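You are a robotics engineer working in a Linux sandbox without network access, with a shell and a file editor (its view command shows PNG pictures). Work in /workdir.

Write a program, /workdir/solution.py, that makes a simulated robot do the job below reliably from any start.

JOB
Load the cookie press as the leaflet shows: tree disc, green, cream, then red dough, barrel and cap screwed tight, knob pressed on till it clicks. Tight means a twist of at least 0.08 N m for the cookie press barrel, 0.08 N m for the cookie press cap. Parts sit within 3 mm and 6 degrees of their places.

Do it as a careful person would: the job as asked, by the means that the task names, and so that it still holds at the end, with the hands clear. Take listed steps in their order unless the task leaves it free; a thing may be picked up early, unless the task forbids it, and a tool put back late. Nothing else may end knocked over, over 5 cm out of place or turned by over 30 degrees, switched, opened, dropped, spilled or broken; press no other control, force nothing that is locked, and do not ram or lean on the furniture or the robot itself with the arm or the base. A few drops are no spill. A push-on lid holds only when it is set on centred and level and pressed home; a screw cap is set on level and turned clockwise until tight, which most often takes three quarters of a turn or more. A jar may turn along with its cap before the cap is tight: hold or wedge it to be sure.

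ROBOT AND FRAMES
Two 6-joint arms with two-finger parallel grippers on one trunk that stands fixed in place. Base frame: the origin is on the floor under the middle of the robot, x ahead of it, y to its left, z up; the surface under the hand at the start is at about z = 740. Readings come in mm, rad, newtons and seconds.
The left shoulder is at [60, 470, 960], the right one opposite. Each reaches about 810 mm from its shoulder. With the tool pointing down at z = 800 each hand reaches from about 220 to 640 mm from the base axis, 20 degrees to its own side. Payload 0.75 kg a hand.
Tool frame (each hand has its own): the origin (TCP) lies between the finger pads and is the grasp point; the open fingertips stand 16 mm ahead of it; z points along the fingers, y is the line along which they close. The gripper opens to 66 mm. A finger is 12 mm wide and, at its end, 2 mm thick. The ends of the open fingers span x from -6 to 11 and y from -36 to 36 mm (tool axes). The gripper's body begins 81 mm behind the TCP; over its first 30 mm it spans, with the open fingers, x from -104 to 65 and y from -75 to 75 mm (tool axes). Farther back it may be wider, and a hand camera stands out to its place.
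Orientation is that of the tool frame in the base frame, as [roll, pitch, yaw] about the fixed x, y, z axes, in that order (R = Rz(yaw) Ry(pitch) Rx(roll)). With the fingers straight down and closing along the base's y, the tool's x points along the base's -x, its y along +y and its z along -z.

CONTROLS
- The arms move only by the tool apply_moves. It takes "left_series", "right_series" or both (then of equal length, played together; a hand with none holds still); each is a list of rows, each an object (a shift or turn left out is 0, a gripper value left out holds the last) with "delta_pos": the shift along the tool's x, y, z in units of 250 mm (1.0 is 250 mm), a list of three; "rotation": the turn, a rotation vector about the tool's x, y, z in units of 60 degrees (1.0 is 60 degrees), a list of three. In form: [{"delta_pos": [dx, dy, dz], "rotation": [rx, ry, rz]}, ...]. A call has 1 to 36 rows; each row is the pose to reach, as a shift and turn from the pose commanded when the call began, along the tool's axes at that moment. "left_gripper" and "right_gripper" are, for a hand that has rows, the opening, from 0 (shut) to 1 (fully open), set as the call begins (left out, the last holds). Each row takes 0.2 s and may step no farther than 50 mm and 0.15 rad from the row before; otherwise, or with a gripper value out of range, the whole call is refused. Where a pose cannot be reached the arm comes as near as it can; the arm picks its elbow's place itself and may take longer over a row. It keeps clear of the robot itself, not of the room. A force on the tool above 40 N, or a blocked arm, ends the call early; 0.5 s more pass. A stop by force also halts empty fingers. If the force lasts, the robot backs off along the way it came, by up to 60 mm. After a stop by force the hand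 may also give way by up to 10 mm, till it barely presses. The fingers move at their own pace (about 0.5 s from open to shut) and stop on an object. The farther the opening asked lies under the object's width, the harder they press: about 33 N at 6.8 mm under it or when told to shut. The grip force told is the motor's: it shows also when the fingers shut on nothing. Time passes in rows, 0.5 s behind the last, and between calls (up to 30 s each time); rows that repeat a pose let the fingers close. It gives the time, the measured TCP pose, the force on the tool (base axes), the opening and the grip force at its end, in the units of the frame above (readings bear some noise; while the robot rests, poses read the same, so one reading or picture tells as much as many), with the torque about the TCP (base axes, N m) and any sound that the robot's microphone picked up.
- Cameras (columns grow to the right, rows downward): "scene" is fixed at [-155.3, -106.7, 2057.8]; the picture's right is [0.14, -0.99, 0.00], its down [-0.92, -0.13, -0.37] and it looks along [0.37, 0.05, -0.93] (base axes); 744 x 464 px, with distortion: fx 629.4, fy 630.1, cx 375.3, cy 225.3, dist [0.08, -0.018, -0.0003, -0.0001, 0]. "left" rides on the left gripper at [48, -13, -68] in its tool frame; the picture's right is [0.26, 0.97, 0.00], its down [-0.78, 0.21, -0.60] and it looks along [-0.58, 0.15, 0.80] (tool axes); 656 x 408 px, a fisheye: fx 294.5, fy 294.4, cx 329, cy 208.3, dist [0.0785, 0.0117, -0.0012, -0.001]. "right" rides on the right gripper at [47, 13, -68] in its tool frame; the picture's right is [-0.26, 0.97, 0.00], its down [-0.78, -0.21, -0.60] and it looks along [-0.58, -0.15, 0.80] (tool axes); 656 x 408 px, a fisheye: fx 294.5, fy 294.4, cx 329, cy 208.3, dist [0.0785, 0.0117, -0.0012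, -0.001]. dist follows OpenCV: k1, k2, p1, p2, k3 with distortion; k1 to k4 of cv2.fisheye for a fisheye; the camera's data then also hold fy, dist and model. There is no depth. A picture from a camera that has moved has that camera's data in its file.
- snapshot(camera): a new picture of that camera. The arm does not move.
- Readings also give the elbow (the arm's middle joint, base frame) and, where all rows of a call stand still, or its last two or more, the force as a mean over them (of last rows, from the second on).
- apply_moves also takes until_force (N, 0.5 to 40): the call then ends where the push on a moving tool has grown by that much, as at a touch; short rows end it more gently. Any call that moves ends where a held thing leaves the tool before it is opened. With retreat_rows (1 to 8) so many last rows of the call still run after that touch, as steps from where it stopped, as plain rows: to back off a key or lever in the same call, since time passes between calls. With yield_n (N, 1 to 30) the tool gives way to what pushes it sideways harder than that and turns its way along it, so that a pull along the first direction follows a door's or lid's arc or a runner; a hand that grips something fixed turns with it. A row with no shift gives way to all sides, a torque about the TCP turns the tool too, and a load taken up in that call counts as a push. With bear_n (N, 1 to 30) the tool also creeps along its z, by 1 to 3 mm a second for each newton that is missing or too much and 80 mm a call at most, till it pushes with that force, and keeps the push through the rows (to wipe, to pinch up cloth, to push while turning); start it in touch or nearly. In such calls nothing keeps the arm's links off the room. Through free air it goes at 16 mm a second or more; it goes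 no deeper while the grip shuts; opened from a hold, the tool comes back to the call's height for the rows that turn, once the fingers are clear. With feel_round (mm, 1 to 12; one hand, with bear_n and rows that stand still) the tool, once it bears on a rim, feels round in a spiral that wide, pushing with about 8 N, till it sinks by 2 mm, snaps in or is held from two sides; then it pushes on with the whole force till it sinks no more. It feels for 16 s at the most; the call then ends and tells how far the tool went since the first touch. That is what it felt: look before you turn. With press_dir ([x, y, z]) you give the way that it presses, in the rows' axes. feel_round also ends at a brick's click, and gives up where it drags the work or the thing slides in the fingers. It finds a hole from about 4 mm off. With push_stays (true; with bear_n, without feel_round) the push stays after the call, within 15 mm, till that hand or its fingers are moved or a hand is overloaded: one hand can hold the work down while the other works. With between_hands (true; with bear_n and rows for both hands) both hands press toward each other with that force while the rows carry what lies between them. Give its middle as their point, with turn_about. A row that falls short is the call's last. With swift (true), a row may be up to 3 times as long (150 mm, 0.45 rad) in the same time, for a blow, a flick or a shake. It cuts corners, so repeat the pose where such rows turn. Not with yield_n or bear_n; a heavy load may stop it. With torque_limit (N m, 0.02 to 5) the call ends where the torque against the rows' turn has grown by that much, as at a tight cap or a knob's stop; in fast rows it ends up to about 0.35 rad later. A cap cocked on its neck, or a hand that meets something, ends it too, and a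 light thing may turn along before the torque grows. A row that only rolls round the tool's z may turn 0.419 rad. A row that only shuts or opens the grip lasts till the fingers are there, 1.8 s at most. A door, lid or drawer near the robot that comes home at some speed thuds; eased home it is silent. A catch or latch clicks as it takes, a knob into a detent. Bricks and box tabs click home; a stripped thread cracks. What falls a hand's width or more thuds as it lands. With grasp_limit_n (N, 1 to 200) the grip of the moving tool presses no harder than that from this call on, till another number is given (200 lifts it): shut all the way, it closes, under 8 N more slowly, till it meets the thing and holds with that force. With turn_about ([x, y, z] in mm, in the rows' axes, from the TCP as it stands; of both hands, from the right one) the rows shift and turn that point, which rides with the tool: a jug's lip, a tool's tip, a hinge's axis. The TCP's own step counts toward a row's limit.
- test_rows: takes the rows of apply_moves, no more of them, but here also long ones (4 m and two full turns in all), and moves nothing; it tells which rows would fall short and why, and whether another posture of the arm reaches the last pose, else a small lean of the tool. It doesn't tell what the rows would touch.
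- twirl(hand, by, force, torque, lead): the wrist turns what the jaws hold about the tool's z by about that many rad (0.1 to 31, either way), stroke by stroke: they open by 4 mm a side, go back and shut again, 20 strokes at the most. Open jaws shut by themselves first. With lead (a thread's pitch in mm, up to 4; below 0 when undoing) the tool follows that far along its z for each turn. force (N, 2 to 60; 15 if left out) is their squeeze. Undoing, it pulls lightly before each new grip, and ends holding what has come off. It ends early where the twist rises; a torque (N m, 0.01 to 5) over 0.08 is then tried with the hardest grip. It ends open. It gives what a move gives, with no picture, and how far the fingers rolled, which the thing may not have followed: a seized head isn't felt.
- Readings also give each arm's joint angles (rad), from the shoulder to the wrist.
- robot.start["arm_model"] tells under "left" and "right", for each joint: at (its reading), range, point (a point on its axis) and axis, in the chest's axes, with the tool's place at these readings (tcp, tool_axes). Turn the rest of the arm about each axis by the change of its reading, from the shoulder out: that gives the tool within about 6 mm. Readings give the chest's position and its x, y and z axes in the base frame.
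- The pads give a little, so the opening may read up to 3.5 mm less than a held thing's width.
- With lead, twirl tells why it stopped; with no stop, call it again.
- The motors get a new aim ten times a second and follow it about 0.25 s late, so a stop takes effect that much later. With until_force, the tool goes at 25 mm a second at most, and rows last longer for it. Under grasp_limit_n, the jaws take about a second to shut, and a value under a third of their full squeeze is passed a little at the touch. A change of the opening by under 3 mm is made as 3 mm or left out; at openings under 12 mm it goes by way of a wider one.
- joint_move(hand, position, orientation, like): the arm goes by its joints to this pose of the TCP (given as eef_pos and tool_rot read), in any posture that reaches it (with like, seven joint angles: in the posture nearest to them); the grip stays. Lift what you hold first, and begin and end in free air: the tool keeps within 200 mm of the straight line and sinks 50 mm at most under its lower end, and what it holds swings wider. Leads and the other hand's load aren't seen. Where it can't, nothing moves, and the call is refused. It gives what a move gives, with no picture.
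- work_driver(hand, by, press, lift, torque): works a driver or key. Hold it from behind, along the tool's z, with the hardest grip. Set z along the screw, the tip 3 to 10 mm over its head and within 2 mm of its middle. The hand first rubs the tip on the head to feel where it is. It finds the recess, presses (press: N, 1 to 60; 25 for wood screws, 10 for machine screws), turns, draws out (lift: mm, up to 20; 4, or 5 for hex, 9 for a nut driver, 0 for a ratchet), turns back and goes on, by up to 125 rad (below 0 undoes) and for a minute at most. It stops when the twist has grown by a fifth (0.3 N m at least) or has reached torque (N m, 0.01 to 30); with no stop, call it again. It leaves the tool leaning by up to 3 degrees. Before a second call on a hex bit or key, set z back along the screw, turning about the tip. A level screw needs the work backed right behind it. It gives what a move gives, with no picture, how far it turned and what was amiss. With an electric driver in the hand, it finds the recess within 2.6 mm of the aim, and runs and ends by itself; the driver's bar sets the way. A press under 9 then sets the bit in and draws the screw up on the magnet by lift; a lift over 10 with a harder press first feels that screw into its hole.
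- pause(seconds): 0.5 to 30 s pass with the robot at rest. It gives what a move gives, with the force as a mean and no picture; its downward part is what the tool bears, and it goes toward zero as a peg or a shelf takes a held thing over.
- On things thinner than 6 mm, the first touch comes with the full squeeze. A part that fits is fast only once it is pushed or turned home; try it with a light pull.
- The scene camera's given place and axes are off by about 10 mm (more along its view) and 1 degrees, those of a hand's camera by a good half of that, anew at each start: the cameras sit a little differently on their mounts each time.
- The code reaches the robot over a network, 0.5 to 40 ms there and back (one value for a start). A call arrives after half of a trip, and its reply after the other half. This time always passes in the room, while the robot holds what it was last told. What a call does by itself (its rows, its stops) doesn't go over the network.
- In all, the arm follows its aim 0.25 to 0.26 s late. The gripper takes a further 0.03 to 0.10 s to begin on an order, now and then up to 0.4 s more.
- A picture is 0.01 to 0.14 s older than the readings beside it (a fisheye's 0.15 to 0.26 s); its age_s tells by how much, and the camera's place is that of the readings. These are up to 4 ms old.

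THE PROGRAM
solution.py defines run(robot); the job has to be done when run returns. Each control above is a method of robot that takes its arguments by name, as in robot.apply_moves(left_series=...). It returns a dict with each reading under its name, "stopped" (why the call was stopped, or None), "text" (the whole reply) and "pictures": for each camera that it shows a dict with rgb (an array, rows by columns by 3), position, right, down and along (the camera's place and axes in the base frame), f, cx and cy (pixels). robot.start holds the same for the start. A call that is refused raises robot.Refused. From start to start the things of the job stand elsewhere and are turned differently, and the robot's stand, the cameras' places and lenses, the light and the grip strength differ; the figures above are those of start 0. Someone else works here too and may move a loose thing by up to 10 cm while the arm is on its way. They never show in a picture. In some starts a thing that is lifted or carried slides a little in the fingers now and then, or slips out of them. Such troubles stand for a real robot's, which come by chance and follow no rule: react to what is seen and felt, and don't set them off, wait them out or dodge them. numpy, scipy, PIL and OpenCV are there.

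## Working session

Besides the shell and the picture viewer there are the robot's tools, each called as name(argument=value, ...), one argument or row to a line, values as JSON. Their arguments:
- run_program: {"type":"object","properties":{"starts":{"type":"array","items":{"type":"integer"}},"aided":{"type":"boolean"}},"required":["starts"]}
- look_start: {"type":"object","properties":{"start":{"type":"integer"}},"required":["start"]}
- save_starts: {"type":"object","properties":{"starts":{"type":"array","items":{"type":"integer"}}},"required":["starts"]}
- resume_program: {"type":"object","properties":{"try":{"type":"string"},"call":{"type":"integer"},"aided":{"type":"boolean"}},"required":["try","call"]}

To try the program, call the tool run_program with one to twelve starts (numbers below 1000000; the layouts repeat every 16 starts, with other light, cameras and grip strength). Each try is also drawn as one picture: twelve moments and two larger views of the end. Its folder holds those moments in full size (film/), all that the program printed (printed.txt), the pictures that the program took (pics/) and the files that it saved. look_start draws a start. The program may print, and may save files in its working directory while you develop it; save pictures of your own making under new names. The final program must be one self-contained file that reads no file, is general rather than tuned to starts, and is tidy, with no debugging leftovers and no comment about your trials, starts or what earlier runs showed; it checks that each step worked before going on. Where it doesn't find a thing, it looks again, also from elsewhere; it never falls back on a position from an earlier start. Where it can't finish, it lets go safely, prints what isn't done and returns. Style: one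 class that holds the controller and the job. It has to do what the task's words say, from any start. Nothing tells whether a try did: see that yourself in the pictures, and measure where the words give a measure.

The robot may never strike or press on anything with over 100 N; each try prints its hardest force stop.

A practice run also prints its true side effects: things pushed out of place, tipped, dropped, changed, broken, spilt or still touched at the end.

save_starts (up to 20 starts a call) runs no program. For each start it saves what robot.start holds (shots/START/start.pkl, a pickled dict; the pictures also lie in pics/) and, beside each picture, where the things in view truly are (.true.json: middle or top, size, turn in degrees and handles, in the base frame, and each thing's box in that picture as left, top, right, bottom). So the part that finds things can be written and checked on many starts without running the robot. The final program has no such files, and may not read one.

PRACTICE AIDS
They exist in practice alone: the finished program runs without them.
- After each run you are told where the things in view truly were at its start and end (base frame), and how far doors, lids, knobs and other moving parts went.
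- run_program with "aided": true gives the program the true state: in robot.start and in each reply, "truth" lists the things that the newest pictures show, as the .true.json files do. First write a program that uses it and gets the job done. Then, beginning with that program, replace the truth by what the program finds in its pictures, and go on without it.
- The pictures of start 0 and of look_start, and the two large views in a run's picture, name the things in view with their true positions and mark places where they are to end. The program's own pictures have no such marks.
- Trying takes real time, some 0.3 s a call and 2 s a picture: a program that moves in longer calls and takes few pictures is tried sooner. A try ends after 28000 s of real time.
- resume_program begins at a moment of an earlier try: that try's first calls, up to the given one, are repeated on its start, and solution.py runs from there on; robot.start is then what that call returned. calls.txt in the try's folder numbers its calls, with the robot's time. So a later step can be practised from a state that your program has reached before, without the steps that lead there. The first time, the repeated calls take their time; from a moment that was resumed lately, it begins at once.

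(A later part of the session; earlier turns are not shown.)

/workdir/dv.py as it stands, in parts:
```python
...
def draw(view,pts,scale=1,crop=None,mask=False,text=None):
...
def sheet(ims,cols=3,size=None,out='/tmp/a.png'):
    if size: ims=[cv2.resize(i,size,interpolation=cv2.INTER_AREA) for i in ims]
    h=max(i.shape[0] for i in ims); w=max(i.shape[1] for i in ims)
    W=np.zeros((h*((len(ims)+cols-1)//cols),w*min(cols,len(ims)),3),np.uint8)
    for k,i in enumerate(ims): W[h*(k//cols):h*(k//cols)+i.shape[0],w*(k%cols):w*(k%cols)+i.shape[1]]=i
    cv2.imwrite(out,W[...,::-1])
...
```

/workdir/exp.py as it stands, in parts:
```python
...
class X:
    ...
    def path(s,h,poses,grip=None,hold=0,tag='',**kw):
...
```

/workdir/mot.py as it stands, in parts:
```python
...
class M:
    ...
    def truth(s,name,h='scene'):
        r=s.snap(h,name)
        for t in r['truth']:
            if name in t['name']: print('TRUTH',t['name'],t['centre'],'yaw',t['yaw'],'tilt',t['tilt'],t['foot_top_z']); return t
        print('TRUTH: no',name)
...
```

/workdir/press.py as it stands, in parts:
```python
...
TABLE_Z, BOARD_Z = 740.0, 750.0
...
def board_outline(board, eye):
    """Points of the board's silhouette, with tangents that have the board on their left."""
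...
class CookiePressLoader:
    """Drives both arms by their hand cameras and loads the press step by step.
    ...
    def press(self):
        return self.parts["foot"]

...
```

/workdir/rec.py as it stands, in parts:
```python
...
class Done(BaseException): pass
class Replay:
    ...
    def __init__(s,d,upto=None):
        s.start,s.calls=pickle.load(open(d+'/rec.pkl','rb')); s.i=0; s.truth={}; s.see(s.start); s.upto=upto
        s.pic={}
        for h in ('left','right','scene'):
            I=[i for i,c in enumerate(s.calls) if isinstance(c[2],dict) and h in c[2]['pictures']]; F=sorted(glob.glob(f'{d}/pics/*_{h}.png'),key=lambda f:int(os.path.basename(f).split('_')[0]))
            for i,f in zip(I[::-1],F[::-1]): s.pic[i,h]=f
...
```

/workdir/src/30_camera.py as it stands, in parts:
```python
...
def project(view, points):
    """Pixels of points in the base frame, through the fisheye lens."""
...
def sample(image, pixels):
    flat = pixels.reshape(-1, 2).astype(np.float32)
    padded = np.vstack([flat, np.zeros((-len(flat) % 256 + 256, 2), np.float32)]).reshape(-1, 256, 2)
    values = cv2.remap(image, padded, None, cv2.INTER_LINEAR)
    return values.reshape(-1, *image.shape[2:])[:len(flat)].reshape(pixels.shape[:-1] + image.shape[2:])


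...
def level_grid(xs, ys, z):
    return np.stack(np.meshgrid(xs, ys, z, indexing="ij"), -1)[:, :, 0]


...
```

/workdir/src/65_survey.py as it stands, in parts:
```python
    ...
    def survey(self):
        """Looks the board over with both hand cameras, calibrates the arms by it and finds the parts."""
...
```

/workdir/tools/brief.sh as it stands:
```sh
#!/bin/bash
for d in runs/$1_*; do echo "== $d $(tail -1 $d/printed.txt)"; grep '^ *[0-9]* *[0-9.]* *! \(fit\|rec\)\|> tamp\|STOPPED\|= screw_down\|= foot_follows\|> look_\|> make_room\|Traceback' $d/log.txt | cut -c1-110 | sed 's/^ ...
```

run_program(
  starts=[121,132,133,134,135,136,137,138,139,140,141,142],
  aided=true,
)

```text
start 121: the program ran to its end; ended at 1265 s after 657 calls; force stops 0; side effects: none; picture: runs/052_start121/film.png
truly, at the start (base frame, mm): cookie press foot middle [447.0, -76.0, 764.0], turned 46.0 degrees; tree disc middle [371.0, 168.0, 761.0], turned -50.0 degrees; chilled green dough middle [311.0, -67.0, 764.0], turned -112.0 degrees; chilled cream dough middle [423.0, -228.0, 764.0], turned 149.0 degrees; chilled red dough middle [485.0, -357.0, 764.0], turned 78.0 degrees; cookie press plunger middle [511.0, -263.0, 800.0], turned -151.0 degrees; cookie press barrel middle [585.0, -54.0, 772.0], turned -172.0 degrees; cookie press cap middle [560.0, -348.0, 763.0], turned -175.0 degrees; cookie press knob middle [550.0, 233.0, 764.0], turned -158.0 degrees; flower disc middle [372.0, 83.0, 761.0], turned -50.0 degrees; blue work board middle [443.0, -77.0, 750.0], turned -90.0 degrees; star disc middle [371.0, 253.0, 761.0], turned -50.0 degrees
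truly, at the end (base frame, mm): cookie press foot middle [407.0, -98.0, 764.0], turned 54.0 degrees; chilled green dough middle [407.0, -98.0, 778.0], turned 11.0 degrees; chilled cream dough middle [408.0, -97.0, 806.0], turned 170.0 degrees; chilled red dough middle [407.0, -99.0, 834.0], turned 8.0 degrees; cookie press plunger middle [407.0, -98.0, 898.0], turned 135.0 degrees; cookie press barrel middle [407.0, -98.0, 827.0], turned 170.0 degrees; cookie press cap middle [407.0, -98.0, 890.0], turned -34.0 degrees; cookie press knob middle [407.0, -98.0, 950.0], turned 98.0 degrees; star disc middle [371.0, 253.0, 761.0], turned -50.0 degrees
The cookie press is loaded.
1264.9 real 1747

start 132: the program ran to its end; ended at 949 s after 513 calls; force stops 0; side effects: none; picture: runs/052_start132/film.png
truly, at the start (base frame, mm): cookie press foot middle [427.0, -113.0, 764.0], turned -41.0 degrees; tree disc middle [384.0, 161.0, 761.0], turned -51.0 degrees; chilled green dough middle [305.0, -104.0, 764.0], turned -150.0 degrees; chilled cream dough middle [442.0, -358.0, 764.0], turned 119.0 degrees; chilled red dough middle [460.0, -294.0, 764.0], turned 37.0 degrees; cookie press plunger middle [532.0, -282.0, 800.0], turned -106.0 degrees; cookie press barrel middle [507.0, 120.0, 772.0], turned -95.0 degrees; cookie press cap middle [575.0, -126.0, 763.0], turned -81.0 degrees; cookie press knob middle [544.0, 256.0, 764.0], turned -41.0 degrees; blue work board middle [451.0, -85.0, 750.0], turned -91.0 degrees; flower disc middle [383.0, 76.0, 761.0], turned -51.0 degrees; star disc middle [386.0, 246.0, 761.0], turned -51.0 degrees; cookie press leaflet middle [748.0, -147.0, 873.0], turned -93.0 degrees
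truly, at the end (base frame, mm): cookie press foot middle [324.0, -239.0, 764.0], turned -159.0 degrees; chilled green dough middle [324.0, -237.0, 778.0], turned 149.0 degrees; chilled cream dough middle [323.0, -237.0, 806.0], turned -31.0 degrees; chilled red dough middle [323.0, -240.0, 834.0], turned -33.0 degrees; cookie press plunger middle [324.0, -239.0, 898.0], turned -178.0 degrees; cookie press barrel middle [324.0, -239.0, 827.0], turned -111.0 degrees; cookie press cap middle [324.0, -239.0, 890.0], turned 179.0 degrees; cookie press knob middle [324.0, -239.0, 950.0], turned -67.0 degrees; star disc middle [385.0, 246.0, 761.0], turned -51.0 degrees
The cookie press is loaded.
949.2 real 1306

start 133: the program ran to its end; ended at 990 s after 543 calls; force stops 0; side effects: none; picture: runs/052_start133/film.png
truly, at the start (base frame, mm): cookie press foot middle [575.0, 32.0, 764.0], turned -140.0 degrees; tree disc middle [432.0, 208.0, 761.0], turned -52.0 degrees; chilled green dough middle [379.0, -116.0, 764.0], turned 22.0 degrees; chilled cream dough middle [447.0, -387.0, 764.0], turned 101.0 degrees; chilled red dough middle [509.0, -166.0, 764.0], turned -62.0 degrees; cookie press plunger middle [613.0, -213.0, 800.0], turned -110.0 degrees; cookie press barrel middle [576.0, 136.0, 772.0], turned -136.0 degrees; cookie press cap middle [570.0, -290.0, 763.0], turned 92.0 degrees; cookie press knob middle [565.0, 299.0, 764.0], turned -178.0 degrees; flower disc middle [430.0, 123.0, 761.0], turned -52.0 degrees; star disc middle [434.0, 293.0, 761.0], turned -52.0 degrees; blue work board middle [496.0, -39.0, 750.0], turned -92.0 degrees
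truly, at the end (base frame, mm): cookie press foot middle [373.0, -210.0, 764.0], turned -178.0 degrees; chilled green dough middle [373.0, -209.0, 778.0], turned -62.0 degrees; chilled cream dough middle [373.0, -209.0, 806.0], turned 25.0 degrees; chilled red dough middle [374.0, -209.0, 834.0], turned -46.0 degrees; cookie press plunger middle [373.0, -210.0, 898.0], turned -135.0 degrees; cookie press barrel middle [373.0, -210.0, 827.0], turned -125.0 degrees; cookie press cap middle [373.0, -210.0, 890.0], turned -152.0 degrees; cookie press knob middle [373.0, -210.0, 950.0], turned 137.0 degrees; star disc middle [435.0, 293.0, 761.0], turned -52.0 degrees
The cookie press is loaded.
989.8 real 1284

start 134: the program ran to its end; ended at 1798 s after 569 calls; force stops 0; side effects: none; picture: runs/052_start134/film.png
truly, at the start (base frame, mm): cookie press foot middle [556.0, -15.0, 764.0], turned -56.0 degrees; tree disc middle [481.0, 259.0, 761.0], turned -50.0 degrees; chilled green dough middle [396.0, -372.0, 764.0], turned 73.0 degrees; chilled cream dough middle [577.0, -272.0, 764.0], turned -4.0 degrees; chilled red dough middle [452.0, -105.0, 764.0], turned 127.0 degrees; cookie press plunger middle [611.0, -185.0, 800.0], turned 151.0 degrees; cookie press barrel middle [668.0, 265.0, 772.0], turned -1.0 degrees; cookie press cap middle [608.0, -340.0, 763.0], turned -86.0 degrees; cookie press knob middle [625.0, 350.0, 764.0], turned 96.0 degrees; flower disc middle [480.0, 174.0, 761.0], turned -50.0 degrees; star disc middle [481.0, 344.0, 761.0], turned -50.0 degrees
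truly, at the end (base frame, mm): cookie press foot middle [556.0, -15.0, 764.0], turned -56.0 degrees; tree disc middle [481.0, 259.0, 761.0], turned -50.0 degrees; chilled green dough middle [396.0, -372.0, 764.0], turned 73.0 degrees; chilled cream dough middle [577.0, -272.0, 764.0], turned -4.0 degrees; chilled red dough middle [452.0, -105.0, 764.0], turned 127.0 degrees; cookie press plunger middle [611.0, -185.0, 800.0], turned 151.0 degrees; cookie press barrel middle [668.0, 265.0, 772.0], turned -1.0 degrees; cookie press cap middle [608.0, -340.0, 763.0], turned -86.0 degrees; cookie press knob middle [625.0, 350.0, 764.0], turned 96.0 degrees; star disc middle [481.0, 344.0, 761.0], turned -50.0 degrees
Stopped, as the disc is nowhere to be seen. Not fitted: disc, barrel, green, cream, red, plunger, cap, knob.
1798.2 real 2642

start 135: the program ran to its end; ended at 1299 s after 659 calls; force stops 0; side effects: none; picture: runs/052_start135/film.png
truly, at the start (base frame, mm): cookie press foot middle [343.0, -5.0, 764.0], turned -112.0 degrees; tree disc middle [335.0, 224.0, 761.0], turned -50.0 degrees; chilled green dough middle [386.0, -258.0, 764.0], turned 16.0 degrees; chilled cream dough middle [252.0, -285.0, 764.0], turned 116.0 degrees; chilled red dough middle [326.0, -360.0, 764.0], turned 61.0 degrees; cookie press plunger middle [473.0, -334.0, 800.0], turned 105.0 degrees; cookie press barrel middle [547.0, 265.0, 772.0], turned 58.0 degrees; cookie press cap middle [488.0, -262.0, 763.0], turned -153.0 degrees; cookie press knob middle [497.0, 357.0, 764.0], turned -38.0 degrees; flower disc middle [335.0, 139.0, 761.0], turned -50.0 degrees; blue work board middle [405.0, -20.0, 750.0], turned -90.0 degrees;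 star disc middle [335.0, 309.0, 761.0], turned -50.0 degrees; cookie press leaflet middle [735.0, -72.0, 873.0], turned -83.0 degrees
truly, at the end (base frame, mm): cookie press foot middle [309.0, -82.0, 764.0], turned -128.0 degrees; chilled green dough middle [310.0, -83.0, 778.0], turned -180.0 degrees; chilled cream dough middle [309.0, -82.0, 806.0], turned 67.0 degrees; chilled red dough middle [311.0, -83.0, 834.0], turned 104.0 degrees; cookie press plunger middle [309.0, -83.0, 898.0], turned 65.0 degrees; cookie press barrel middle [309.0, -82.0, 827.0], turned -21.0 degrees; cookie press cap middle [309.0, -82.0, 890.0], turned 158.0 degrees; cookie press knob middle [309.0, -83.0, 950.0], turned -133.0 degrees; star disc middle [335.0, 309.0, 761.0], turned -50.0 degrees; flower disc middle [335.0, 139.0, 761.0], turned -50.0 degrees
The cookie press is loaded.
1299.2 real 1624

start 136: the program ran to its end; ended at 1205 s after 634 calls; force stops 0; side effects: none; picture: runs/052_start136/film.png
truly, at the start (base frame, mm): cookie press foot middle [332.0, -131.0, 764.0], turned -153.0 degrees; tree disc middle [338.0, 148.0, 761.0], turned -50.0 degrees; chilled green dough middle [262.0, -471.0, 764.0], turned -85.0 degrees; chilled cream dough middle [453.0, -469.0, 764.0], turned 166.0 degrees; chilled red dough middle [421.0, -190.0, 764.0], turned 83.0 degrees; cookie press plunger middle [558.0, -182.0, 800.0], turned -22.0 degrees; cookie press barrel middle [568.0, 166.0, 772.0], turned 64.0 degrees; cookie press cap middle [515.0, -274.0, 763.0], turned 47.0 degrees; cookie press knob middle [513.0, 248.0, 764.0], turned -16.0 degrees; flower disc middle [338.0, 63.0, 761.0], turned -50.0 degrees; star disc middle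 [337.0, 233.0, 761.0], turned -50.0 degrees; blue work board middle [409.0, -97.0, 750.0], turned -90.0 degrees; cookie press leaflet middle [707.0, -135.0, 873.0], turned -86.0 degrees
truly, at the end (base frame, mm): cookie press foot middle [285.0, -99.0, 764.0], turned 159.0 degrees; chilled green dough middle [285.0, -99.0, 778.0], turned -157.0 degrees; chilled cream dough middle [286.0, -100.0, 806.0], turned 98.0 degrees; chilled red dough middle [286.0, -99.0, 834.0], turned 27.0 degrees; cookie press plunger middle [286.0, -99.0, 898.0], turned 96.0 degrees; cookie press barrel middle [285.0, -99.0, 827.0], turned -31.0 degrees; cookie press cap middle [285.0, -99.0, 890.0], turned -18.0 degrees; cookie press knob middle [286.0, -99.0, 950.0], turned 67.0 degrees; star disc middle [337.0, 233.0, 761.0], turned -50.0 degrees
The cookie press is loaded.
1205.4 real 1552

start 137: the program ran to its end; ended at 1238 s after 636 calls; force stops 0; side effects: none; picture: runs/052_start137/film.png
truly, at the start (base frame, mm): cookie press foot middle [447.0, -76.0, 764.0], turned 46.0 degrees; tree disc middle [371.0, 168.0, 761.0], turned -50.0 degrees; chilled green dough middle [311.0, -67.0, 764.0], turned -112.0 degrees; chilled cream dough middle [423.0, -228.0, 764.0], turned 149.0 degrees; chilled red dough middle [485.0, -357.0, 764.0], turned 78.0 degrees; cookie press plunger middle [511.0, -263.0, 800.0], turned -151.0 degrees; cookie press barrel middle [585.0, -54.0, 772.0], turned -172.0 degrees; cookie press cap middle [560.0, -348.0, 763.0], turned -175.0 degrees; cookie press knob middle [550.0, 233.0, 764.0], turned -158.0 degrees; flower disc middle [372.0, 83.0, 761.0], turned -50.0 degrees; blue work board middle [443.0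, -77.0, 750.0], turned -90.0 degrees; star disc middle [371.0, 253.0, 761.0], turned -50.0 degrees
truly, at the end (base frame, mm): cookie press foot middle [409.0, -105.0, 764.0], turned 62.0 degrees; tree disc middle [410.0, -106.0, 762.0], turned 73.0 degrees; chilled green dough middle [410.0, -107.0, 778.0], turned 6.0 degrees; chilled cream dough middle [409.0, -104.0, 806.0], turned 177.0 degrees; chilled red dough middle [409.0, -106.0, 834.0], turned 6.0 degrees; cookie press plunger middle [409.0, -105.0, 898.0], turned 128.0 degrees; cookie press barrel middle [409.0, -105.0, 827.0], turned 6.0 degrees; cookie press cap middle [409.0, -105.0, 890.0], turned -36.0 degrees; cookie press knob middle [409.0, -105.0, 950.0], turned 48.0 degrees; star disc middle [371.0, 253.0, 761.0], turned -50.0 degrees
The cookie press is loaded.
1238.0 real 1588

start 138: the program ran to its end; ended at 1749 s after 910 calls; force stops 0; side effects: none; picture: runs/052_start138/film.png
truly, at the start (base frame, mm): cookie press foot middle [589.0, 210.0, 764.0], turned -155.0 degrees; tree disc middle [421.0, 383.0, 761.0], turned -48.0 degrees; chilled green dough middle [398.0, -252.0, 764.0], turned 13.0 degrees; chilled cream dough middle [339.0, -22.0, 764.0], turned -166.0 degrees; chilled red dough middle [455.0, -87.0, 764.0], turned 76.0 degrees; cookie press plunger middle [631.0, 67.0, 800.0], turned -158.0 degrees; cookie press barrel middle [639.0, 444.0, 772.0], turned 148.0 degrees; cookie press cap middle [559.0, -181.0, 763.0], turned -123.0 degrees; cookie press knob middle [573.0, 430.0, 764.0], turned 177.0 degrees; flower disc middle [423.0, 298.0, 761.0], turned -48.0 degrees; star disc middle [419.0, 468.0, 761.0], turned -48.0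 degrees; blue work board middle [498.0, 140.0, 750.0], turned -88.0 degrees
truly, at the end (base frame, mm): cookie press foot middle [389.0, -193.0, 764.0], turned 0.0 degrees; chilled green dough middle [389.0, -192.0, 778.0], turned -48.0 degrees; chilled cream dough middle [390.0, -194.0, 806.0], turned -81.0 degrees; chilled red dough middle [390.0, -192.0, 834.0], turned -176.0 degrees; cookie press plunger middle [389.0, -193.0, 898.0], turned 71.0 degrees; cookie press barrel middle [389.0, -193.0, 827.0], turned 73.0 degrees; cookie press cap middle [389.0, -193.0, 890.0], turned -12.0 degrees; cookie press knob middle [389.0, -193.0, 950.0], turned -80.0 degrees; star disc middle [419.0, 467.0, 761.0], turned -48.0 degrees; flower disc middle [423.0, 298.0, 761.0], turned -48.0 degrees
The cookie press is loaded.
1748.5 real 2112

start 139: the program ran to its end; ended at 959 s after 527 calls; force stops 0; side effects: none; picture: runs/052_start139/film.png
truly, at the start (base frame, mm): cookie press foot middle [333.0, 47.0, 764.0], turned 103.0 degrees; tree disc middle [285.0, 245.0, 761.0], turned -50.0 degrees; chilled green dough middle [344.0, -299.0, 764.0], turned -24.0 degrees; chilled cream dough middle [236.0, -2.0, 764.0], turned 25.0 degrees; chilled red dough middle [340.0, -90.0, 764.0], turned -118.0 degrees; cookie press plunger middle [419.0, -351.0, 800.0], turned 86.0 degrees; cookie press barrel middle [499.0, 69.0, 772.0], turned 160.0 degrees; cookie press cap middle [494.0, -77.0, 763.0], turned 118.0 degrees; cookie press knob middle [470.0, 356.0, 764.0], turned -177.0 degrees; flower disc middle [285.0, 160.0, 761.0], turned -50.0 degrees; blue work board middle [355.0, 0.0, 750.0], turned -90.0 degrees; star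 disc middle [285.0, 330.0, 761.0], turned -50.0 degrees; cookie press leaflet middle [662.0, 54.0, 873.0], turned -87.0 degrees
truly, at the end (base frame, mm): cookie press foot middle [404.0, -178.0, 764.0], turned -35.0 degrees; tree disc middle [405.0, -178.0, 762.0], turned 125.0 degrees; chilled green dough middle [406.0, -178.0, 778.0], turned 15.0 degrees; chilled cream dough middle [405.0, -177.0, 806.0], turned -45.0 degrees; chilled red dough middle [405.0, -179.0, 834.0], turned 32.0 degrees; cookie press plunger middle [404.0, -178.0, 898.0], turned 8.0 degrees; cookie press barrel middle [404.0, -178.0, 827.0], turned 160.0 degrees; cookie press cap middle [404.0, -178.0, 890.0], turned -9.0 degrees; cookie press knob middle [404.0, -178.0, 950.0], turned 114.0 degrees; star disc middle [285.0, 330.0, 761.0], turned -50.0 degrees; flower disc middle [285.0, 160.0, 761.0], turned -50.0 degrees
The cookie press is loaded.
958.6 real 1318

start 140: the program ran to its end; ended at 1077 s after 588 calls; force stops 0; side effects: none; picture: runs/052_start140/film.png
truly, at the start (base frame, mm): cookie press foot middle [340.0, -17.0, 764.0], turned 153.0 degrees; tree disc middle [285.0, 195.0, 761.0], turned -50.0 degrees; chilled green dough middle [377.0, -244.0, 764.0], turned -1.0 degrees; chilled cream dough middle [222.0, -334.0, 764.0], turned 57.0 degrees; chilled red dough middle [341.0, -409.0, 764.0], turned -5.0 degrees; cookie press plunger middle [480.0, -122.0, 800.0], turned 98.0 degrees; cookie press barrel middle [485.0, -20.0, 772.0], turned 67.0 degrees; cookie press cap middle [504.0, -388.0, 763.0], turned 93.0 degrees; cookie press knob middle [383.0, 274.0, 764.0], turned -50.0 degrees; flower disc middle [285.0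, 110.0, 761.0], turned -50.0 degrees; blue work board middle [355.0, -50.0, 750.0], turned -90.0 degrees; star disc middle [285.0, 280.0, 761.0], turned -50.0 degrees; cookie press leaflet middle [662.0, -56.0, 873.0], turned -86.0 degrees
truly, at the end (base frame, mm): cookie press foot middle [299.0, -97.0, 764.0], turned -93.0 degrees; tree disc middle [298.0, -97.0, 762.0], turned 107.0 degrees; chilled green dough middle [300.0, -97.0, 778.0], turned -64.0 degrees; chilled cream dough middle [299.0, -96.0, 806.0], turned -5.0 degrees; chilled red dough middle [299.0, -97.0, 834.0], turned -59.0 degrees; cookie press plunger middle [299.0, -97.0, 898.0], turned 45.0 degrees; cookie press barrel middle [299.0, -97.0, 827.0], turned 17.0 degrees; cookie press cap middle [299.0, -97.0, 890.0], turned 41.0 degrees; cookie press knob middle [299.0, -97.0, 950.0], turned 15.0 degrees; star disc middle [285.0, 280.0, 761.0], turned -50.0 degrees
The cookie press is loaded.
1077.2 real 1402

start 141: the program ran to its end; ended at 1129 s after 603 calls; force stops 0; side effects: none; picture: runs/052_start141/film.png
truly, at the start (base frame, mm): cookie press foot middle [362.0, 20.0, 764.0], turned 38.0 degrees; tree disc middle [328.0, 298.0, 761.0], turned -49.0 degrees; chilled green dough middle [267.0, -125.0, 764.0], turned 118.0 degrees; chilled cream dough middle [321.0, -330.0, 764.0], turned -13.0 degrees; chilled red dough middle [402.0, -355.0, 760.0], turned -40.0 degrees; cookie press plunger middle [466.0, 212.0, 800.0], turned 23.0 degrees; cookie press barrel middle [550.0, 98.0, 772.0], turned -24.0 degrees; cookie press cap middle [468.0, -252.0, 763.0], turned -83.0 degrees; cookie press knob middle [522.0, 378.0, 764.0], turned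 144.0 degrees; flower disc middle [329.0, 213.0, 761.0], turned -49.0 degrees; blue work board middle [402.0, 55.0, 750.0], turned -89.0 degrees; star disc middle [326.0, 383.0, 761.0], turned -49.0 degrees
truly, at the end (base frame, mm): cookie press foot middle [398.0, -128.0, 764.0], turned -24.0 degrees; chilled green dough middle [400.0, -128.0, 778.0], turned -21.0 degrees; chilled cream dough middle [398.0, -127.0, 806.0], turned -77.0 degrees; chilled red dough middle [398.0, -129.0, 834.0], turned -17.0 degrees; cookie press plunger middle [398.0, -128.0, 898.0], turned -44.0 degrees; cookie press barrel middle [398.0, -128.0, 827.0], turned -20.0 degrees; cookie press cap middle [398.0, -128.0, 890.0], turned -152.0 degrees; cookie press knob middle [398.0, -128.0, 950.0], turned 122.0 degrees; star disc middle [326.0, 383.0, 761.0], turned -49.0 degrees; flower disc middle [329.0, 213.0, 761.0], turned -49.0 degrees
The cookie press is loaded.
1128.8 real 1481

start 142: the program ran to its end; ended at 1043 s after 561 calls; force stops 0; side effects: none; picture: runs/052_start142/film.png
truly, at the start (base frame, mm): cookie press foot middle [401.0, -5.0, 764.0], turned 116.0 degrees; tree disc middle [381.0, 239.0, 761.0], turned -50.0 degrees; chilled green dough middle [479.0, -221.0, 764.0], turned -6.0 degrees; chilled cream dough middle [417.0, -179.0, 764.0], turned 37.0 degrees; chilled red dough middle [276.0, -167.0, 760.0], turned -117.0 degrees; cookie press plunger middle [602.0, 4.0, 800.0], turned 103.0 degrees; cookie press barrel middle [547.0, 242.0, 772.0], turned -136.0 degrees; cookie press cap middle [576.0, -315.0, 763.0], turned 51.0 degrees; cookie press knob middle [578.0, 332.0, 764.0], turned -71.0 degrees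; flower disc middle [381.0, 154.0, 761.0], turned -50.0 degrees; star disc middle [381.0, 324.0, 761.0], turned -50.0 degrees; blue work board middle [452.0, -5.0, 750.0], turned -90.0 degrees
truly, at the end (base frame, mm): cookie press foot middle [326.0, -60.0, 764.0], turned 1.0 degrees; chilled green dough middle [327.0, -61.0, 778.0], turned -73.0 degrees; chilled cream dough middle [328.0, -60.0, 806.0], turned -36.0 degrees; chilled red dough middle [327.0, -61.0, 834.0], turned -173.0 degrees; cookie press plunger middle [326.0, -60.0, 898.0], turned 106.0 degrees; cookie press barrel middle [326.0, -60.0, 827.0], turned -88.0 degrees; cookie press cap middle [326.0, -60.0, 890.0], turned 102.0 degrees; cookie press knob middle [326.0, -60.0, 950.0], turned -15.0 degrees; star disc middle [381.0, 324.0, 761.0], turned -50.0 degrees; flower disc middle [381.0, 154.0, 761.0], turned -50.0 degrees
The cookie press is loaded.
1043.2 real 1382
```

```bash
cd /workdir; tools/brief.sh 052 | grep -v '^$' | cut -c1-420; grep -n "" runs/052_start134/log.txt | sed 's/{.*}//' | cut -c1-200 | head -20; sed -n 95,184p src/30_camera.py; sed -n 226,260p src/30_camera.py
```

```text
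== runs/052_start121 1264.9 real 1747
118 ! fit_barrel barrel RuntimeError('the barrel is not where it was')|119 > look_for barrel|220 = screw_down  -> True|224 = foot_follows  -> False|342 = screw_down  -> True|350 = foot_follows  -> True|579 = screw_down  -> True|
== runs/052_start132 949.2 real 1306
193 = screw_down  -> True|201 = foot_follows  -> True|427 = screw_down  -> True|
== runs/052_start133 989.8 real 1284
195 = screw_down  -> True|203 = foot_follows  -> True|465 = screw_down  -> True|
== runs/052_start134 1798.2 real 2642
55 > look_round|254 > look_round|441 > look_round|
== runs/052_start135 1299.2 real 1624
164 = screw_down  -> True|168 = foot_follows  -> False|232 ! fit_barrel barrel RuntimeError('the barrel has slid in the fingers')|242 > look_round|360 = screw_down  -> True|368 = foot_follows  -> True|581 = screw_down  -> True|
== runs/052_start136 1205.4 real 1552
183 = screw_down  -> True|187 = foot_follows  -> False|225 ! fit_barrel barrel RuntimeError('the barrel is not where it was')|226 > look_for barrel|321 = screw_down  -> True|329 = foot_follows  -> True|554 = screw_down  -> True|
== runs/052_start137 1238.0 real 1588
183 = screw_down  -> True|187 = foot_follows  -> False|223 ! fit_barrel barrel RuntimeError('the barrel is not where it was')|224 > look_for barrel|243 ! fit_barrel barrel RuntimeError('the barrel is not where it was')|244 > look_for barrel|348 = screw_down  -> True|356 = foot_follows  -> True|558 = screw_down  -> True|
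== runs/052_start138 1748.5 real 2112
123 (left hand): the held thing left the tool|125 ! fit_barrel barrel RuntimeError('the barrel has slipped from the hand')|128 > look_for barrel|205 = screw_down  -> True|209 = foot_follows  -> False|274 ! fit_barrel barrel RuntimeError('the barrel has slid in the fingers')|284 > look_round|437 ! fit_barrel barrel RuntimeError("the barrel doesn't go in")|445 > look_round|544 = screw_down  -> True|552 = foot_follows  
== runs/052_start139 958.6 real 1318
178 = screw_down  -> True|186 = foot_follows  -> True|341 (right hand): the held thing left the tool|343 ! fit_cap cap RuntimeError('the cap has slipped from the hand')|346 > look_for cap|447 = screw_down  -> True|
== runs/052_start140 1077.2 real 1402
150 = screw_down  -> True|154 = foot_follows  -> False|276 = screw_down  -> True|284 = foot_follows  -> True|507 = screw_down  -> True|
== runs/052_start141 1128.8 real 1481
161 = screw_down  -> True|165 = foot_follows  -> False|275 = screw_down  -> True|283 = foot_follows  -> True|525 = screw_down  -> True|
== runs/052_start142 1043.2 real 1382
197 = screw_down  -> True|205 = foot_follows  -> True|476 = screw_down  -> True|
1:   0    0.0  > survey 
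2:  55  116.1    = locate  [v0,v1,v2,v3] -> [disc,flower,star,green] 
3:  55  116.1    > look_round 
4:  91  243.3      = locate [disc,flower,star,green] [v19,v20,v21,v22] -> [disc,flower,star,green] 
5: 128  369.6      = locate [disc,flower,star,green] [v19,v20,v21,v22] -> [disc,flower,star,green] 
6: 163  498.8      = locate [disc,flower,star,green] [v25,v26,v27,v28] -> [disc,flower,star,green] 
7: 196  616.6      = locate [disc,flower,star,green] [v38,v39,v40,v41] -> [disc,flower,star,green] 
8: 196  616.6    ! look_round  RuntimeError('the disc is nowhere to be seen')
9: 196  616.6  ! survey  RuntimeError('the disc is nowhere to be seen')
10: 196  616.6  > survey 
11: 254  753.5    = locate  [v74,v75,v76,v77] -> [disc,flower,star,green] 
12: 254  753.5    > look_round 
13: 286  865.5      = locate [disc,flower,star,green] [v93,v94,v95,v96] -> [disc,flower,star,green] 
14: 325  984.5      = locate [disc,flower,star,green] [v93,v94,v95,v96] -> [disc,flower,star,green] 
15: 357 1102.8      = locate [disc,flower,star,green] [v96,v97,v98,v99] -> [disc,flower,star,green] 
16: 391 1226.0      = locate [disc,flower,star,green] [v109,v110,v111,v112] -> [disc,flower,star,green] 
17: 391 1226.0    ! look_round  RuntimeError('the disc is nowhere to be seen')
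18: 391 1226.0  ! survey  RuntimeError('the disc is nowhere to be seen')
19: 391 1226.0  > survey 
20: 441 1368.9    = locate  [v145,v146,v147,v148] -> [disc,flower,star,green] 


def edge_support(view, points, tangents, shifts, masked=True):
    """For each shift of an outline: the summed evidence of edges along it, and how many points are in view."""
    if view.edges is None:
        gx, gy = (cv2.Sobel(view.image, cv2.CV_32F, *order) / 8 for order in ((1, 0), (0, 1)))
        view.edges = cv2.GaussianBlur(np.stack([(gx * gx - gy * gy).sum(2), 2 * (gx * gy).sum(2)], -1), (0, 0), 0.8)
    normals = across(view, points, tangents)[1]
    pixels = project(view, points + shifts[:, None])
    doubled = np.c_[normals[:, 0] ** 2 - normals[:, 1] ** 2, 2 * normals[:, 0] * normals[:, 1]]
    energy = (sample(view.edges, pixels) * doubled).sum(2)
    size = np.sqrt(abs(energy))
    seen = sample(view.free, pixels) > 0 if masked else np.ones(energy.shape, bool)
    return (np.where(energy > 0, 1, -0.5) * size / (size + 6) * seen).sum(1), seen.sum(1)


def lattice(axes, reach, step):
    """Shifts along the given axes, up to reach either way."""
    ranges = [np.arange(-int(r / step), int(r / step) + 1) * step for r in reach]
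    return np.array(list(itertools.product(*ranges)), float) @ axes.T


def level_grid(xs, ys, z):
    return np.stack(np.meshgrid(xs, ys, z, indexing="ij"), -1)[:, :, 0]


def robust_step(rows, offsets, weights, scale, stiffness, drift):
    """Least-squares step that plays down outliers; a prior of that stiffness pulls the drift back."""
    step = np.zeros(rows.shape[1])
    for width in (3 * scale, 1.5 * scale, scale, scale):
        w = weights / (1 + ((offsets - rows @ step) / width) ** 2) / scale ** 2
        step = np.linalg.solve(rows.T @ (rows * w[:, None]) + np.diag(stiffness),
                               rows.T @ (w * offsets) - stiffness * drift)
    return step


def fit_body(body, views, spread, axes=np.eye(3), others=(), reaches=(5, 3, 2, 2)):
    """Moves a body onto its edges. The spread of three shifts and three turns along axes says how freely."""
    body, drift, stiffness = make_body(body.shape, body.base, body.axis), np.zeros(6), 1 / np.array(spread, float) ** 2
    for reach in reaches:
        centre = middle(body)
        found = [find_edges(view, *outline(body, view.eye, others), reach) for view in views]
        rows = np.vstack([np.hstack([f.slopes @ axes, np.cross(f.points - centre, f.slopes) @ axes]) for f in found])
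        offsets, weights = np.concatenate([f.offset for f in found]), np.concatenate([f.weight for f in found])
        step = robust_step(rows, offsets, weights * 0.3, 0.3 * reach, stiffness, drift)
        drift += step
        body.axis = rot(axes @ step[3:]) @ body.axis
        body.base = centre + axes @ step[:3] - body.axis * body.shape.height / 2
    body.match = (weights * np.exp(-0.5 * ((offsets - rows @ step) / 0.7) ** 2)).sum() / (len(offsets) + 10)
    return body


def search_body(body, views, shifts, others=()):
    """The shifted copy of a body whose outline has the best support."""
    outlines, merit = [[v[::2] for v in outline(body, view.eye, others)] for view in views], []
    for some in np.array_split(shifts, len(shifts) // 2000 + 1):
        support, count = np.sum([edge_support(view, *points, some) for view, points in zip(views, outlines)], 0)
        merit = np.r_[merit, support / (count + 20)]
    best = make_body(body.shape, body.base + shifts[merit.argmax()], body.axis)
    best.support = merit.max()
    return best


# ---------------------------------------------------------------- calibration

# Expected size of the errors: joint offsets, sag, shift of the shoulder, shift and turn of the camera.
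MODEL_SPREAD = np.array([0.04, 0.04, 0.04, 0.07, 0.05, 0.07] + [0.015] * 3 + [3.0] * 3 + [5.0] * 3 + [0.015] * 3)


def blueness(image):
    return (image[..., 2] - image[..., 0]) / (image[..., 2] + image[..., 0] + 100)


def find_board(views):
    """Rough place of the board, where it covers the most blue: x, y, yaw, and how far behind the leaflet begins."""
    grid = level_grid(np.arange(0, 1000, 10.0), np.arange(-800, 800, 10.0), BOARD_Z)
    votes = np.zeros(grid.shape[:2], np.float32)
    for view in views:
        pixels = project(view, grid)
        votes += np.where(blueness(sample(view.image, pixels)) > 0.06, 1, -1) * sample(view.free, pixels)
    cover = cv2.blur(np.sign(votes), (81, 33), borderType=cv2.BORDER_CONSTANT)
    return np.r_[grid[np.unravel_index(cover.argmax(), cover.shape)][:2], 0.0, LEAFLET_BEHIND]


def finger_edges(view):
    p, axes = tool_pose(view.arm, view.q)
    points, tangents = finger_outline(view.width)
    return points @ axes.T + p, tangents @ axes.T


                    rows[:, 2 * size + 3 + 3 * owner:2 * size + 6 + 3 * owner] = f.slopes
                scale = 0.25 * (reach if owner == "board" else near)
                blocks.append((rows / scale, f.offset / scale, f.weight * 0.2))
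        drift = np.r_[arms[0].model, arms[1].model, np.zeros(len(spread) - 2 * size)]
        step = robust_step(*(np.concatenate(v) for v in zip(*blocks)), 1.0, 1 / spread ** 2, drift)
        for i, arm in enumerate(arms):
            arm.model += step[i * size:(i + 1) * size]
        board[:3] += step[2 * size:2 * size + 3]
        for body, shift in zip(landmarks, step[2 * size + 3:].reshape(-1, 3)):
            body.base[:2] += shift[:2]
        for view in views:
            place_camera(view)
    for view in views:
        mask_fingers(view)
```

```bash
cd /workdir; cat > /tmp/t36.py <<'E'
from dv import *
r=Replay('runs/052_start134'); m=CookiePressLoader(r)
fb=press.find_board
def f(views):
    b=fb(views); print('rough',b); m.first=views; return b
press.find_board=f
cal=press.calibrate
def c(arms,views,board,lm,re):
    for k in re:
        cal(arms,views,board,lm,[k]); print(k,board*[1,1,57.3,1]); print(np.round(arms[0].model*np.r_[[57.3]*9,[1]*6,[57.3]*3],1)); print(np.round(arms[1].model*np.r_[[57.3]*9,[1]*6,[57.3]*3],1))
    ims=[draw(v,[board_outline(board,v.eye)[0]],1,mask=True,text=v.arm.hand) for v in views]
    sheet(ims,5,(394,245)); raise Done()
press.calibrate=c
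try: m.survey()
except Done: pass
print([ (k,t['centre'],t['yaw']) for k,t in r.truth.items() if 'board' in k or 'leaf' in k])
E
./py /tmp/t36.py
```

```text
rough [  0.  60.   0. 190.]
60 [ 46.6  25.8   2.3 190. ]
[ 0.2  0.8 -0.5  2.2 -3.6 -2.6  0.1 -0.1 -0.   0.   0.1 -0.7  1.  -3.  -0.8  0.4  0.6 -0.2]
[ 0.2  0.8  0.7  0.9 -1.4 -0.3  0.   0.1  0.  -0.1 -0.1 -0.4  2.4  5.9  2.6 -0.2  0.  -0.3]
40 [ 64.1  -6.5   4.6 190. ]
[-1.4  1.6  0.4  2.2 -4.7 -2.1  0.1  0.1  0.   0.3  0.1 -1.1  1.  -3.  -0.8  0.4  0.6 -0.2]
[ 1.   0.6  1.1  0.9 -0.4  0.7 -0.1  0.1  0.  -0.3 -0.  -0.5  2.4  5.8  2.6 -0.3 -0.  -0.3]
25 [ 82.6 -15.    6.4 190. ]
[-2.7  2.5  0.7  1.5 -5.2 -1.5  0.2  0.1  0.   0.5 -0.  -1.5  1.  -3.  -0.8  0.4  0.6 -0.2]
[ 2.   0.5  1.7 -0.2  0.1  1.3 -0.3  0.1  0.1 -0.5  0.1 -0.9  2.5  5.7  2.6 -0.3 -0.1 -0.3]
15 [ 84.4 -11.4   6.4 190. ]
[-2.9  3.   0.4  1.7 -4.9 -0.9  0.2  0.1  0.   0.6 -0.  -1.5  1.  -3.  -0.8  0.4  0.6 -0.2]
[ 3.2 -0.4  2.   0.2  1.   2.4 -0.8  0.1  0.1 -0.6  0.  -1.2  2.6  5.7  2.7 -0.4 -0.2 -0.4]
8 [ 83.6  -7.    6.5 190. ]
[-3.   3.5 -0.1  1.8 -4.6 -0.5  0.3 -0.  -0.   0.8  0.3 -1.4  1.1 -3.  -0.8  0.4  0.6 -0.2]
[ 4.2 -1.1  2.6  0.1  1.   2.7 -1.2  0.1  0.2 -0.8 -0.3 -1.9  2.8  5.5  2.7 -0.5 -0.3 -0.4]
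4 [ 84.7  -5.6   6.5 190. ]
[-3.1  4.1 -0.6  1.8 -4.4 -0.3  0.4 -0.1  0.1  0.8  0.5 -1.5  1.1 -3.  -0.7  0.4  0.5 -0.2]
[ 4.8 -1.   3.  -0.2  0.7  2.9 -1.6  0.  -0.  -0.8 -0.5 -2.1  2.8  5.5  2.7 -0.5 -0.3 -0.4]
3 [ 86.1  -4.9   6.7 190. ]
[-3.3  4.5 -0.8  1.7 -4.2 -0.1  0.5 -0.1  0.1  0.9  0.6 -1.4  1.1 -3.  -0.8  0.4  0.6 -0.2]
[ 5.2 -0.7  2.8 -0.6  0.6  3.  -1.6 -0.1 -0.1 -0.9 -0.6 -2.1  2.8  5.5  2.7 -0.5 -0.3 -0.4]
[('blue work board', [549.0, 14.0, 750.0], -90.0)]
```

View /tmp/a.png

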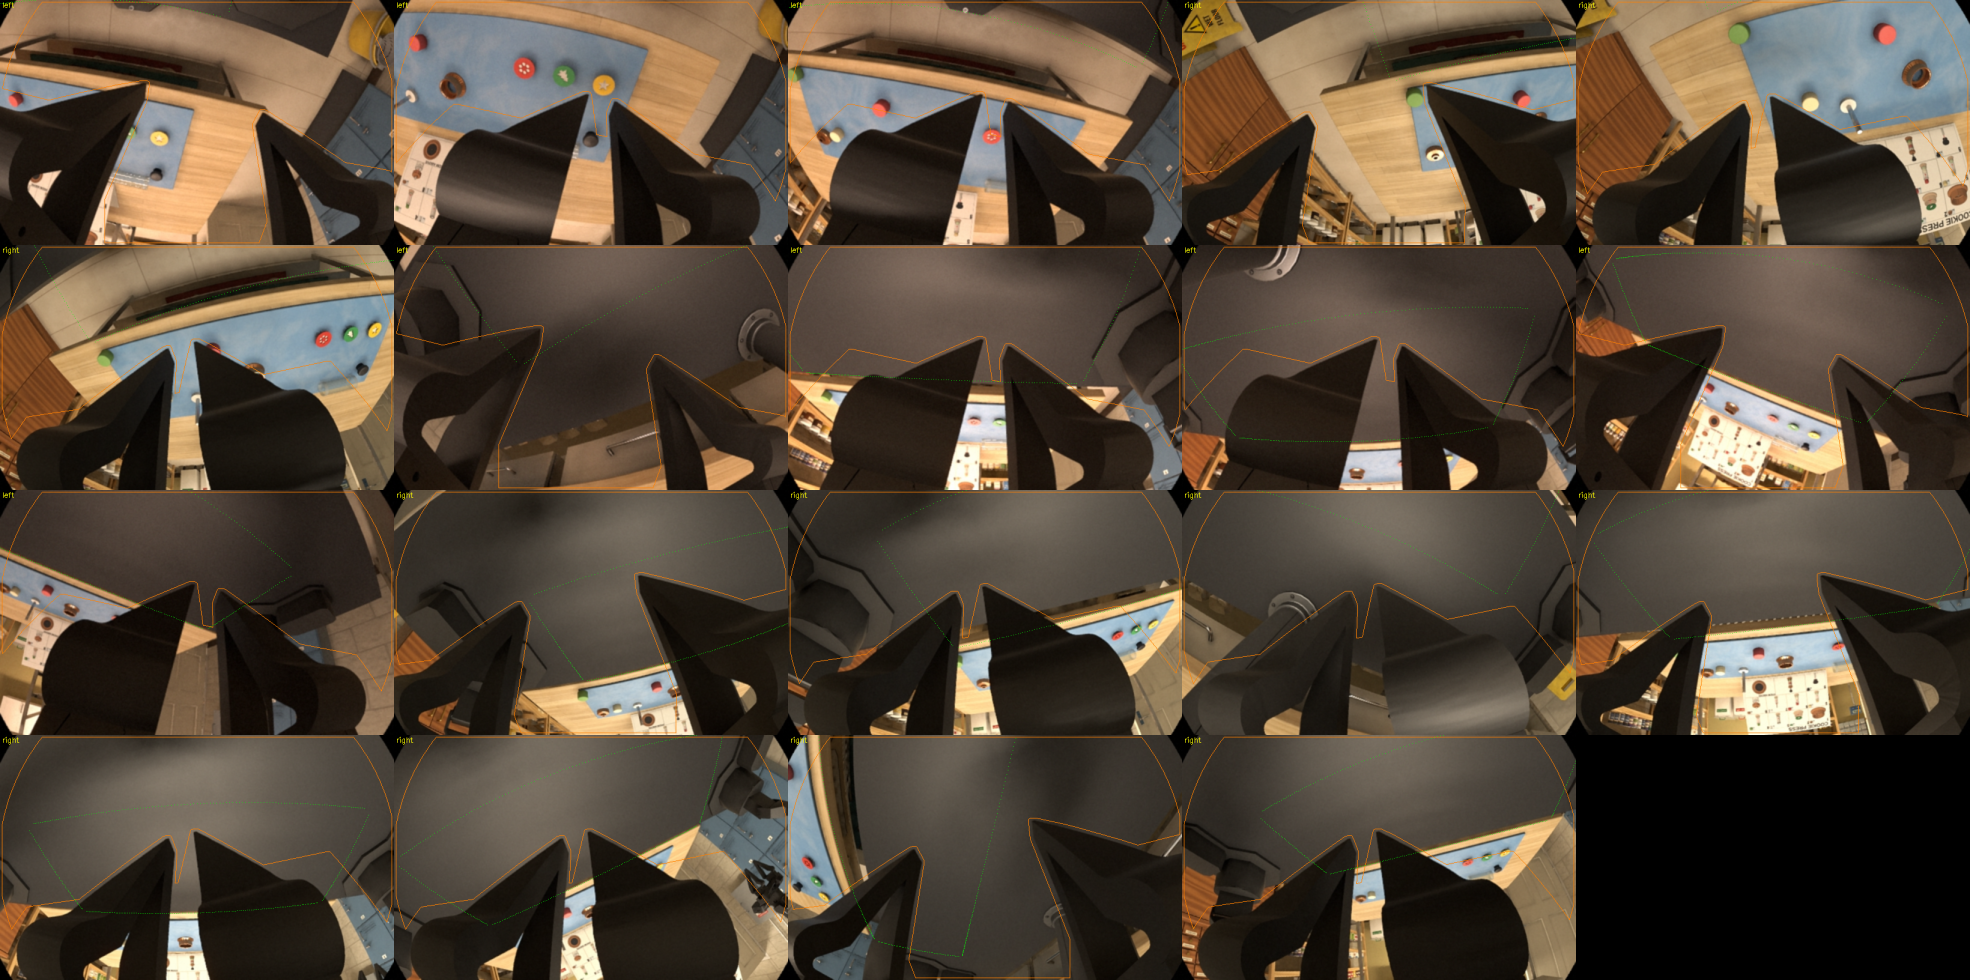

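```bash
cd /workdir; sed -n 1,94p src/30_camera.py; cat > /tmp/t37.py <<'E'
from dv import *
out={}
for d in sorted(glob.glob('runs/04[4-9]_start*')+glob.glob('runs/05*_start*'))[int(sys.argv[1])::2]:
    if not os.path.exists(d+'/rec.pkl'): continue
    r=Replay(d); m=CookiePressLoader(r)
    def f(views):
        grid = level_grid(np.arange(0, 1000, 10.0), np.arange(-800, 800, 10.0), BOARD_Z)
        C=[];F=[]
        for v in views:
            px=project(v,grid); C.append(sample(v.image,px).astype('f2')); F.append(sample(v.free,px)>0)
        rr=Replay(d)
        for c in rr.calls:
            if isinstance(c[2],dict): rr.see(c[2])
        tb=[t for k,t in rr.truth.items() if 'board' in k]
        out[d]=(np.array(C),np.array(F),tb[0]['centre'] if tb else None); raise Done()
    press.find_board=f
    try: m.survey()
    except Done: pass
    except Exception as e: print(d,repr(e))
pickle.dump(out,open('/tmp/t37_%s.pkl'%sys.argv[1],'wb')); print(len(out))
E
(./py /tmp/t37.py 0 & ./py /tmp/t37.py 1; wait)
```

```text
# ---------------------------------------------------------------- pictures


def camera_pose(arm, q):
    p, axes = tool_pose(arm, q)
    return p + axes @ (arm.mount[0] + arm.model[12:15]), axes @ rot(arm.model[15:18]) @ arm.mount[1]


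def make_view(arm, picture):
    image = cv2.GaussianBlur(np.asarray(picture["rgb"], np.float32), (0, 0), 0.7)
    view = Record(arm=arm, q=arm.q, width=arm.width, image=image, edges=None, k=np.array(picture["dist"]),
                  f=np.array([picture["f"], picture["fy"]]), c=np.array([picture["cx"], picture["cy"]]))
    place_camera(view)
    mask_fingers(view)
    return view


def place_camera(view):
    view.eye, view.axes = camera_pose(view.arm, view.q)


def in_tool_axes(view):
    """The same view, with the camera's place given in the axes of its own tool."""
    p, axes = tool_pose(view.arm, view.q)
    return Record(**{**vars(view), "eye": (view.eye - p) @ axes, "axes": axes.T @ view.axes})


def project(view, points):
    """Pixels of points in the base frame, through the fisheye lens."""
    local = (points - view.eye) @ view.axes
    r = norm(local[..., :2]) + 1e-9
    angle = np.minimum(np.arctan2(r, local[..., 2]), 1.6)
    s, k = angle ** 2, view.k
    bent = angle * (1 + s * (k[0] + s * (k[1] + s * (k[2] + s * k[3]))))
    return local[..., :2] * (bent / r)[..., None] * view.f + view.c


def mask_fingers(view, bodies=()):
    """Marks the pixels that show the room: not the fingers, the lens's dark rim, or the given bodies."""
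    free = np.zeros(view.image.shape[:2], np.uint8)
    cv2.circle(free, tuple(int(v) for v in view.c), 335, 1, -1)
    p, axes = tool_pose(view.arm, view.q)
    covers = [outline(body, view.eye)[0] for body in bodies]
    for hull, sign in itertools.product(FINGER_HULLS, (-1, 1)):
        corners = (np.array(hull) + [0, view.width / 2, 0]) * [1, sign, 1]
        chords = corners[None] - corners[:, None]
        points = corners[:, None, None] + chords[:, :, None] * np.linspace(0, 0.5, 4)[:, None]
        covers.append(points.reshape(-1, 3) @ axes.T + p)
    for points in covers:
        cv2.fillConvexPoly(free, cv2.convexHull(project(view, points).astype(np.int32)), 0)
    view.free = cv2.erode(free, np.ones((7, 7), np.uint8), borderValue=0)


def sample(image, pixels):
    flat = pixels.reshape(-1, 2).astype(np.float32)
    padded = np.vstack([flat, np.zeros((-len(flat) % 256 + 256, 2), np.float32)]).reshape(-1, 256, 2)
    values = cv2.remap(image, padded, None, cv2.INTER_LINEAR)
    return values.reshape(-1, *image.shape[2:])[:len(flat)].reshape(pixels.shape[:-1] + image.shape[2:])


def in_sight(view, points):
    """Which of the points fall on pixels that show the room."""
    return sample(view.free, project(view, points)) > 0


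def across(view, points, tangents):
    """Pixels of outline points, and the direction across the outline there."""
    pixels = project(view, points)
    along = unit(project(view, points + tangents * 0.1) - pixels)
    return pixels, np.stack([-along[..., 1], along[..., 0]], -1)


def find_edges(view, points, tangents, reach, board=False, masked=True):
    """Looks across an outline for the nearest clear edge; for the board, for the end of the blue."""
    pixels, normals = across(view, points, tangents)
    height, width = view.free.shape
    seen = in_sight(view, points) if masked else (abs(pixels - view.c) < [width / 2 - 12, height / 2 - 12]).all(1)
    points, pixels, normals = points[seen], pixels[seen], normals[seen]
    steps = np.arange(-reach - 1.5, reach + 1.6, 0.5)
    lines = pixels[:, None] + steps[:, None] * normals[:, None]
    colours = sample(view.image, lines)
    change = (colours[:, 4:] - colours[:, :-4]) / 2
    if board:
        slope = np.maximum(change[..., 0] - change[..., 2], 0) * (sample(view.free, lines[:, 2:-2]) > 0)
    else:
        slope = norm(change)
    peak = (slope[:, 1:-1] >= slope[:, :-2]) & (slope[:, 1:-1] >= slope[:, 2:])
    merit = peak * slope[:, 1:-1] ** (2 if board else 0.5) * np.exp(-0.5 * (steps[3:-3] / (0.6 * reach)) ** 2)
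    best = merit.argmax(1)
    a, b, c = (slope[np.arange(len(best)), best + i] for i in range(3))
    strength = np.where(merit.max(1, initial=0) > 0, b, 0)
    slopes = ((project(view, points + np.eye(3)[:, None] * 0.01) - pixels) * normals).sum(2).T * 100
    return Record(points=points, slopes=slopes, weight=strength ** 2 / (strength ** 2 + (100 if board else 16)),
                  offset=steps[best + 3] + 0.25 * (a - c) / np.minimum(a - 2 * b + c, -1e-6))
38
39
```

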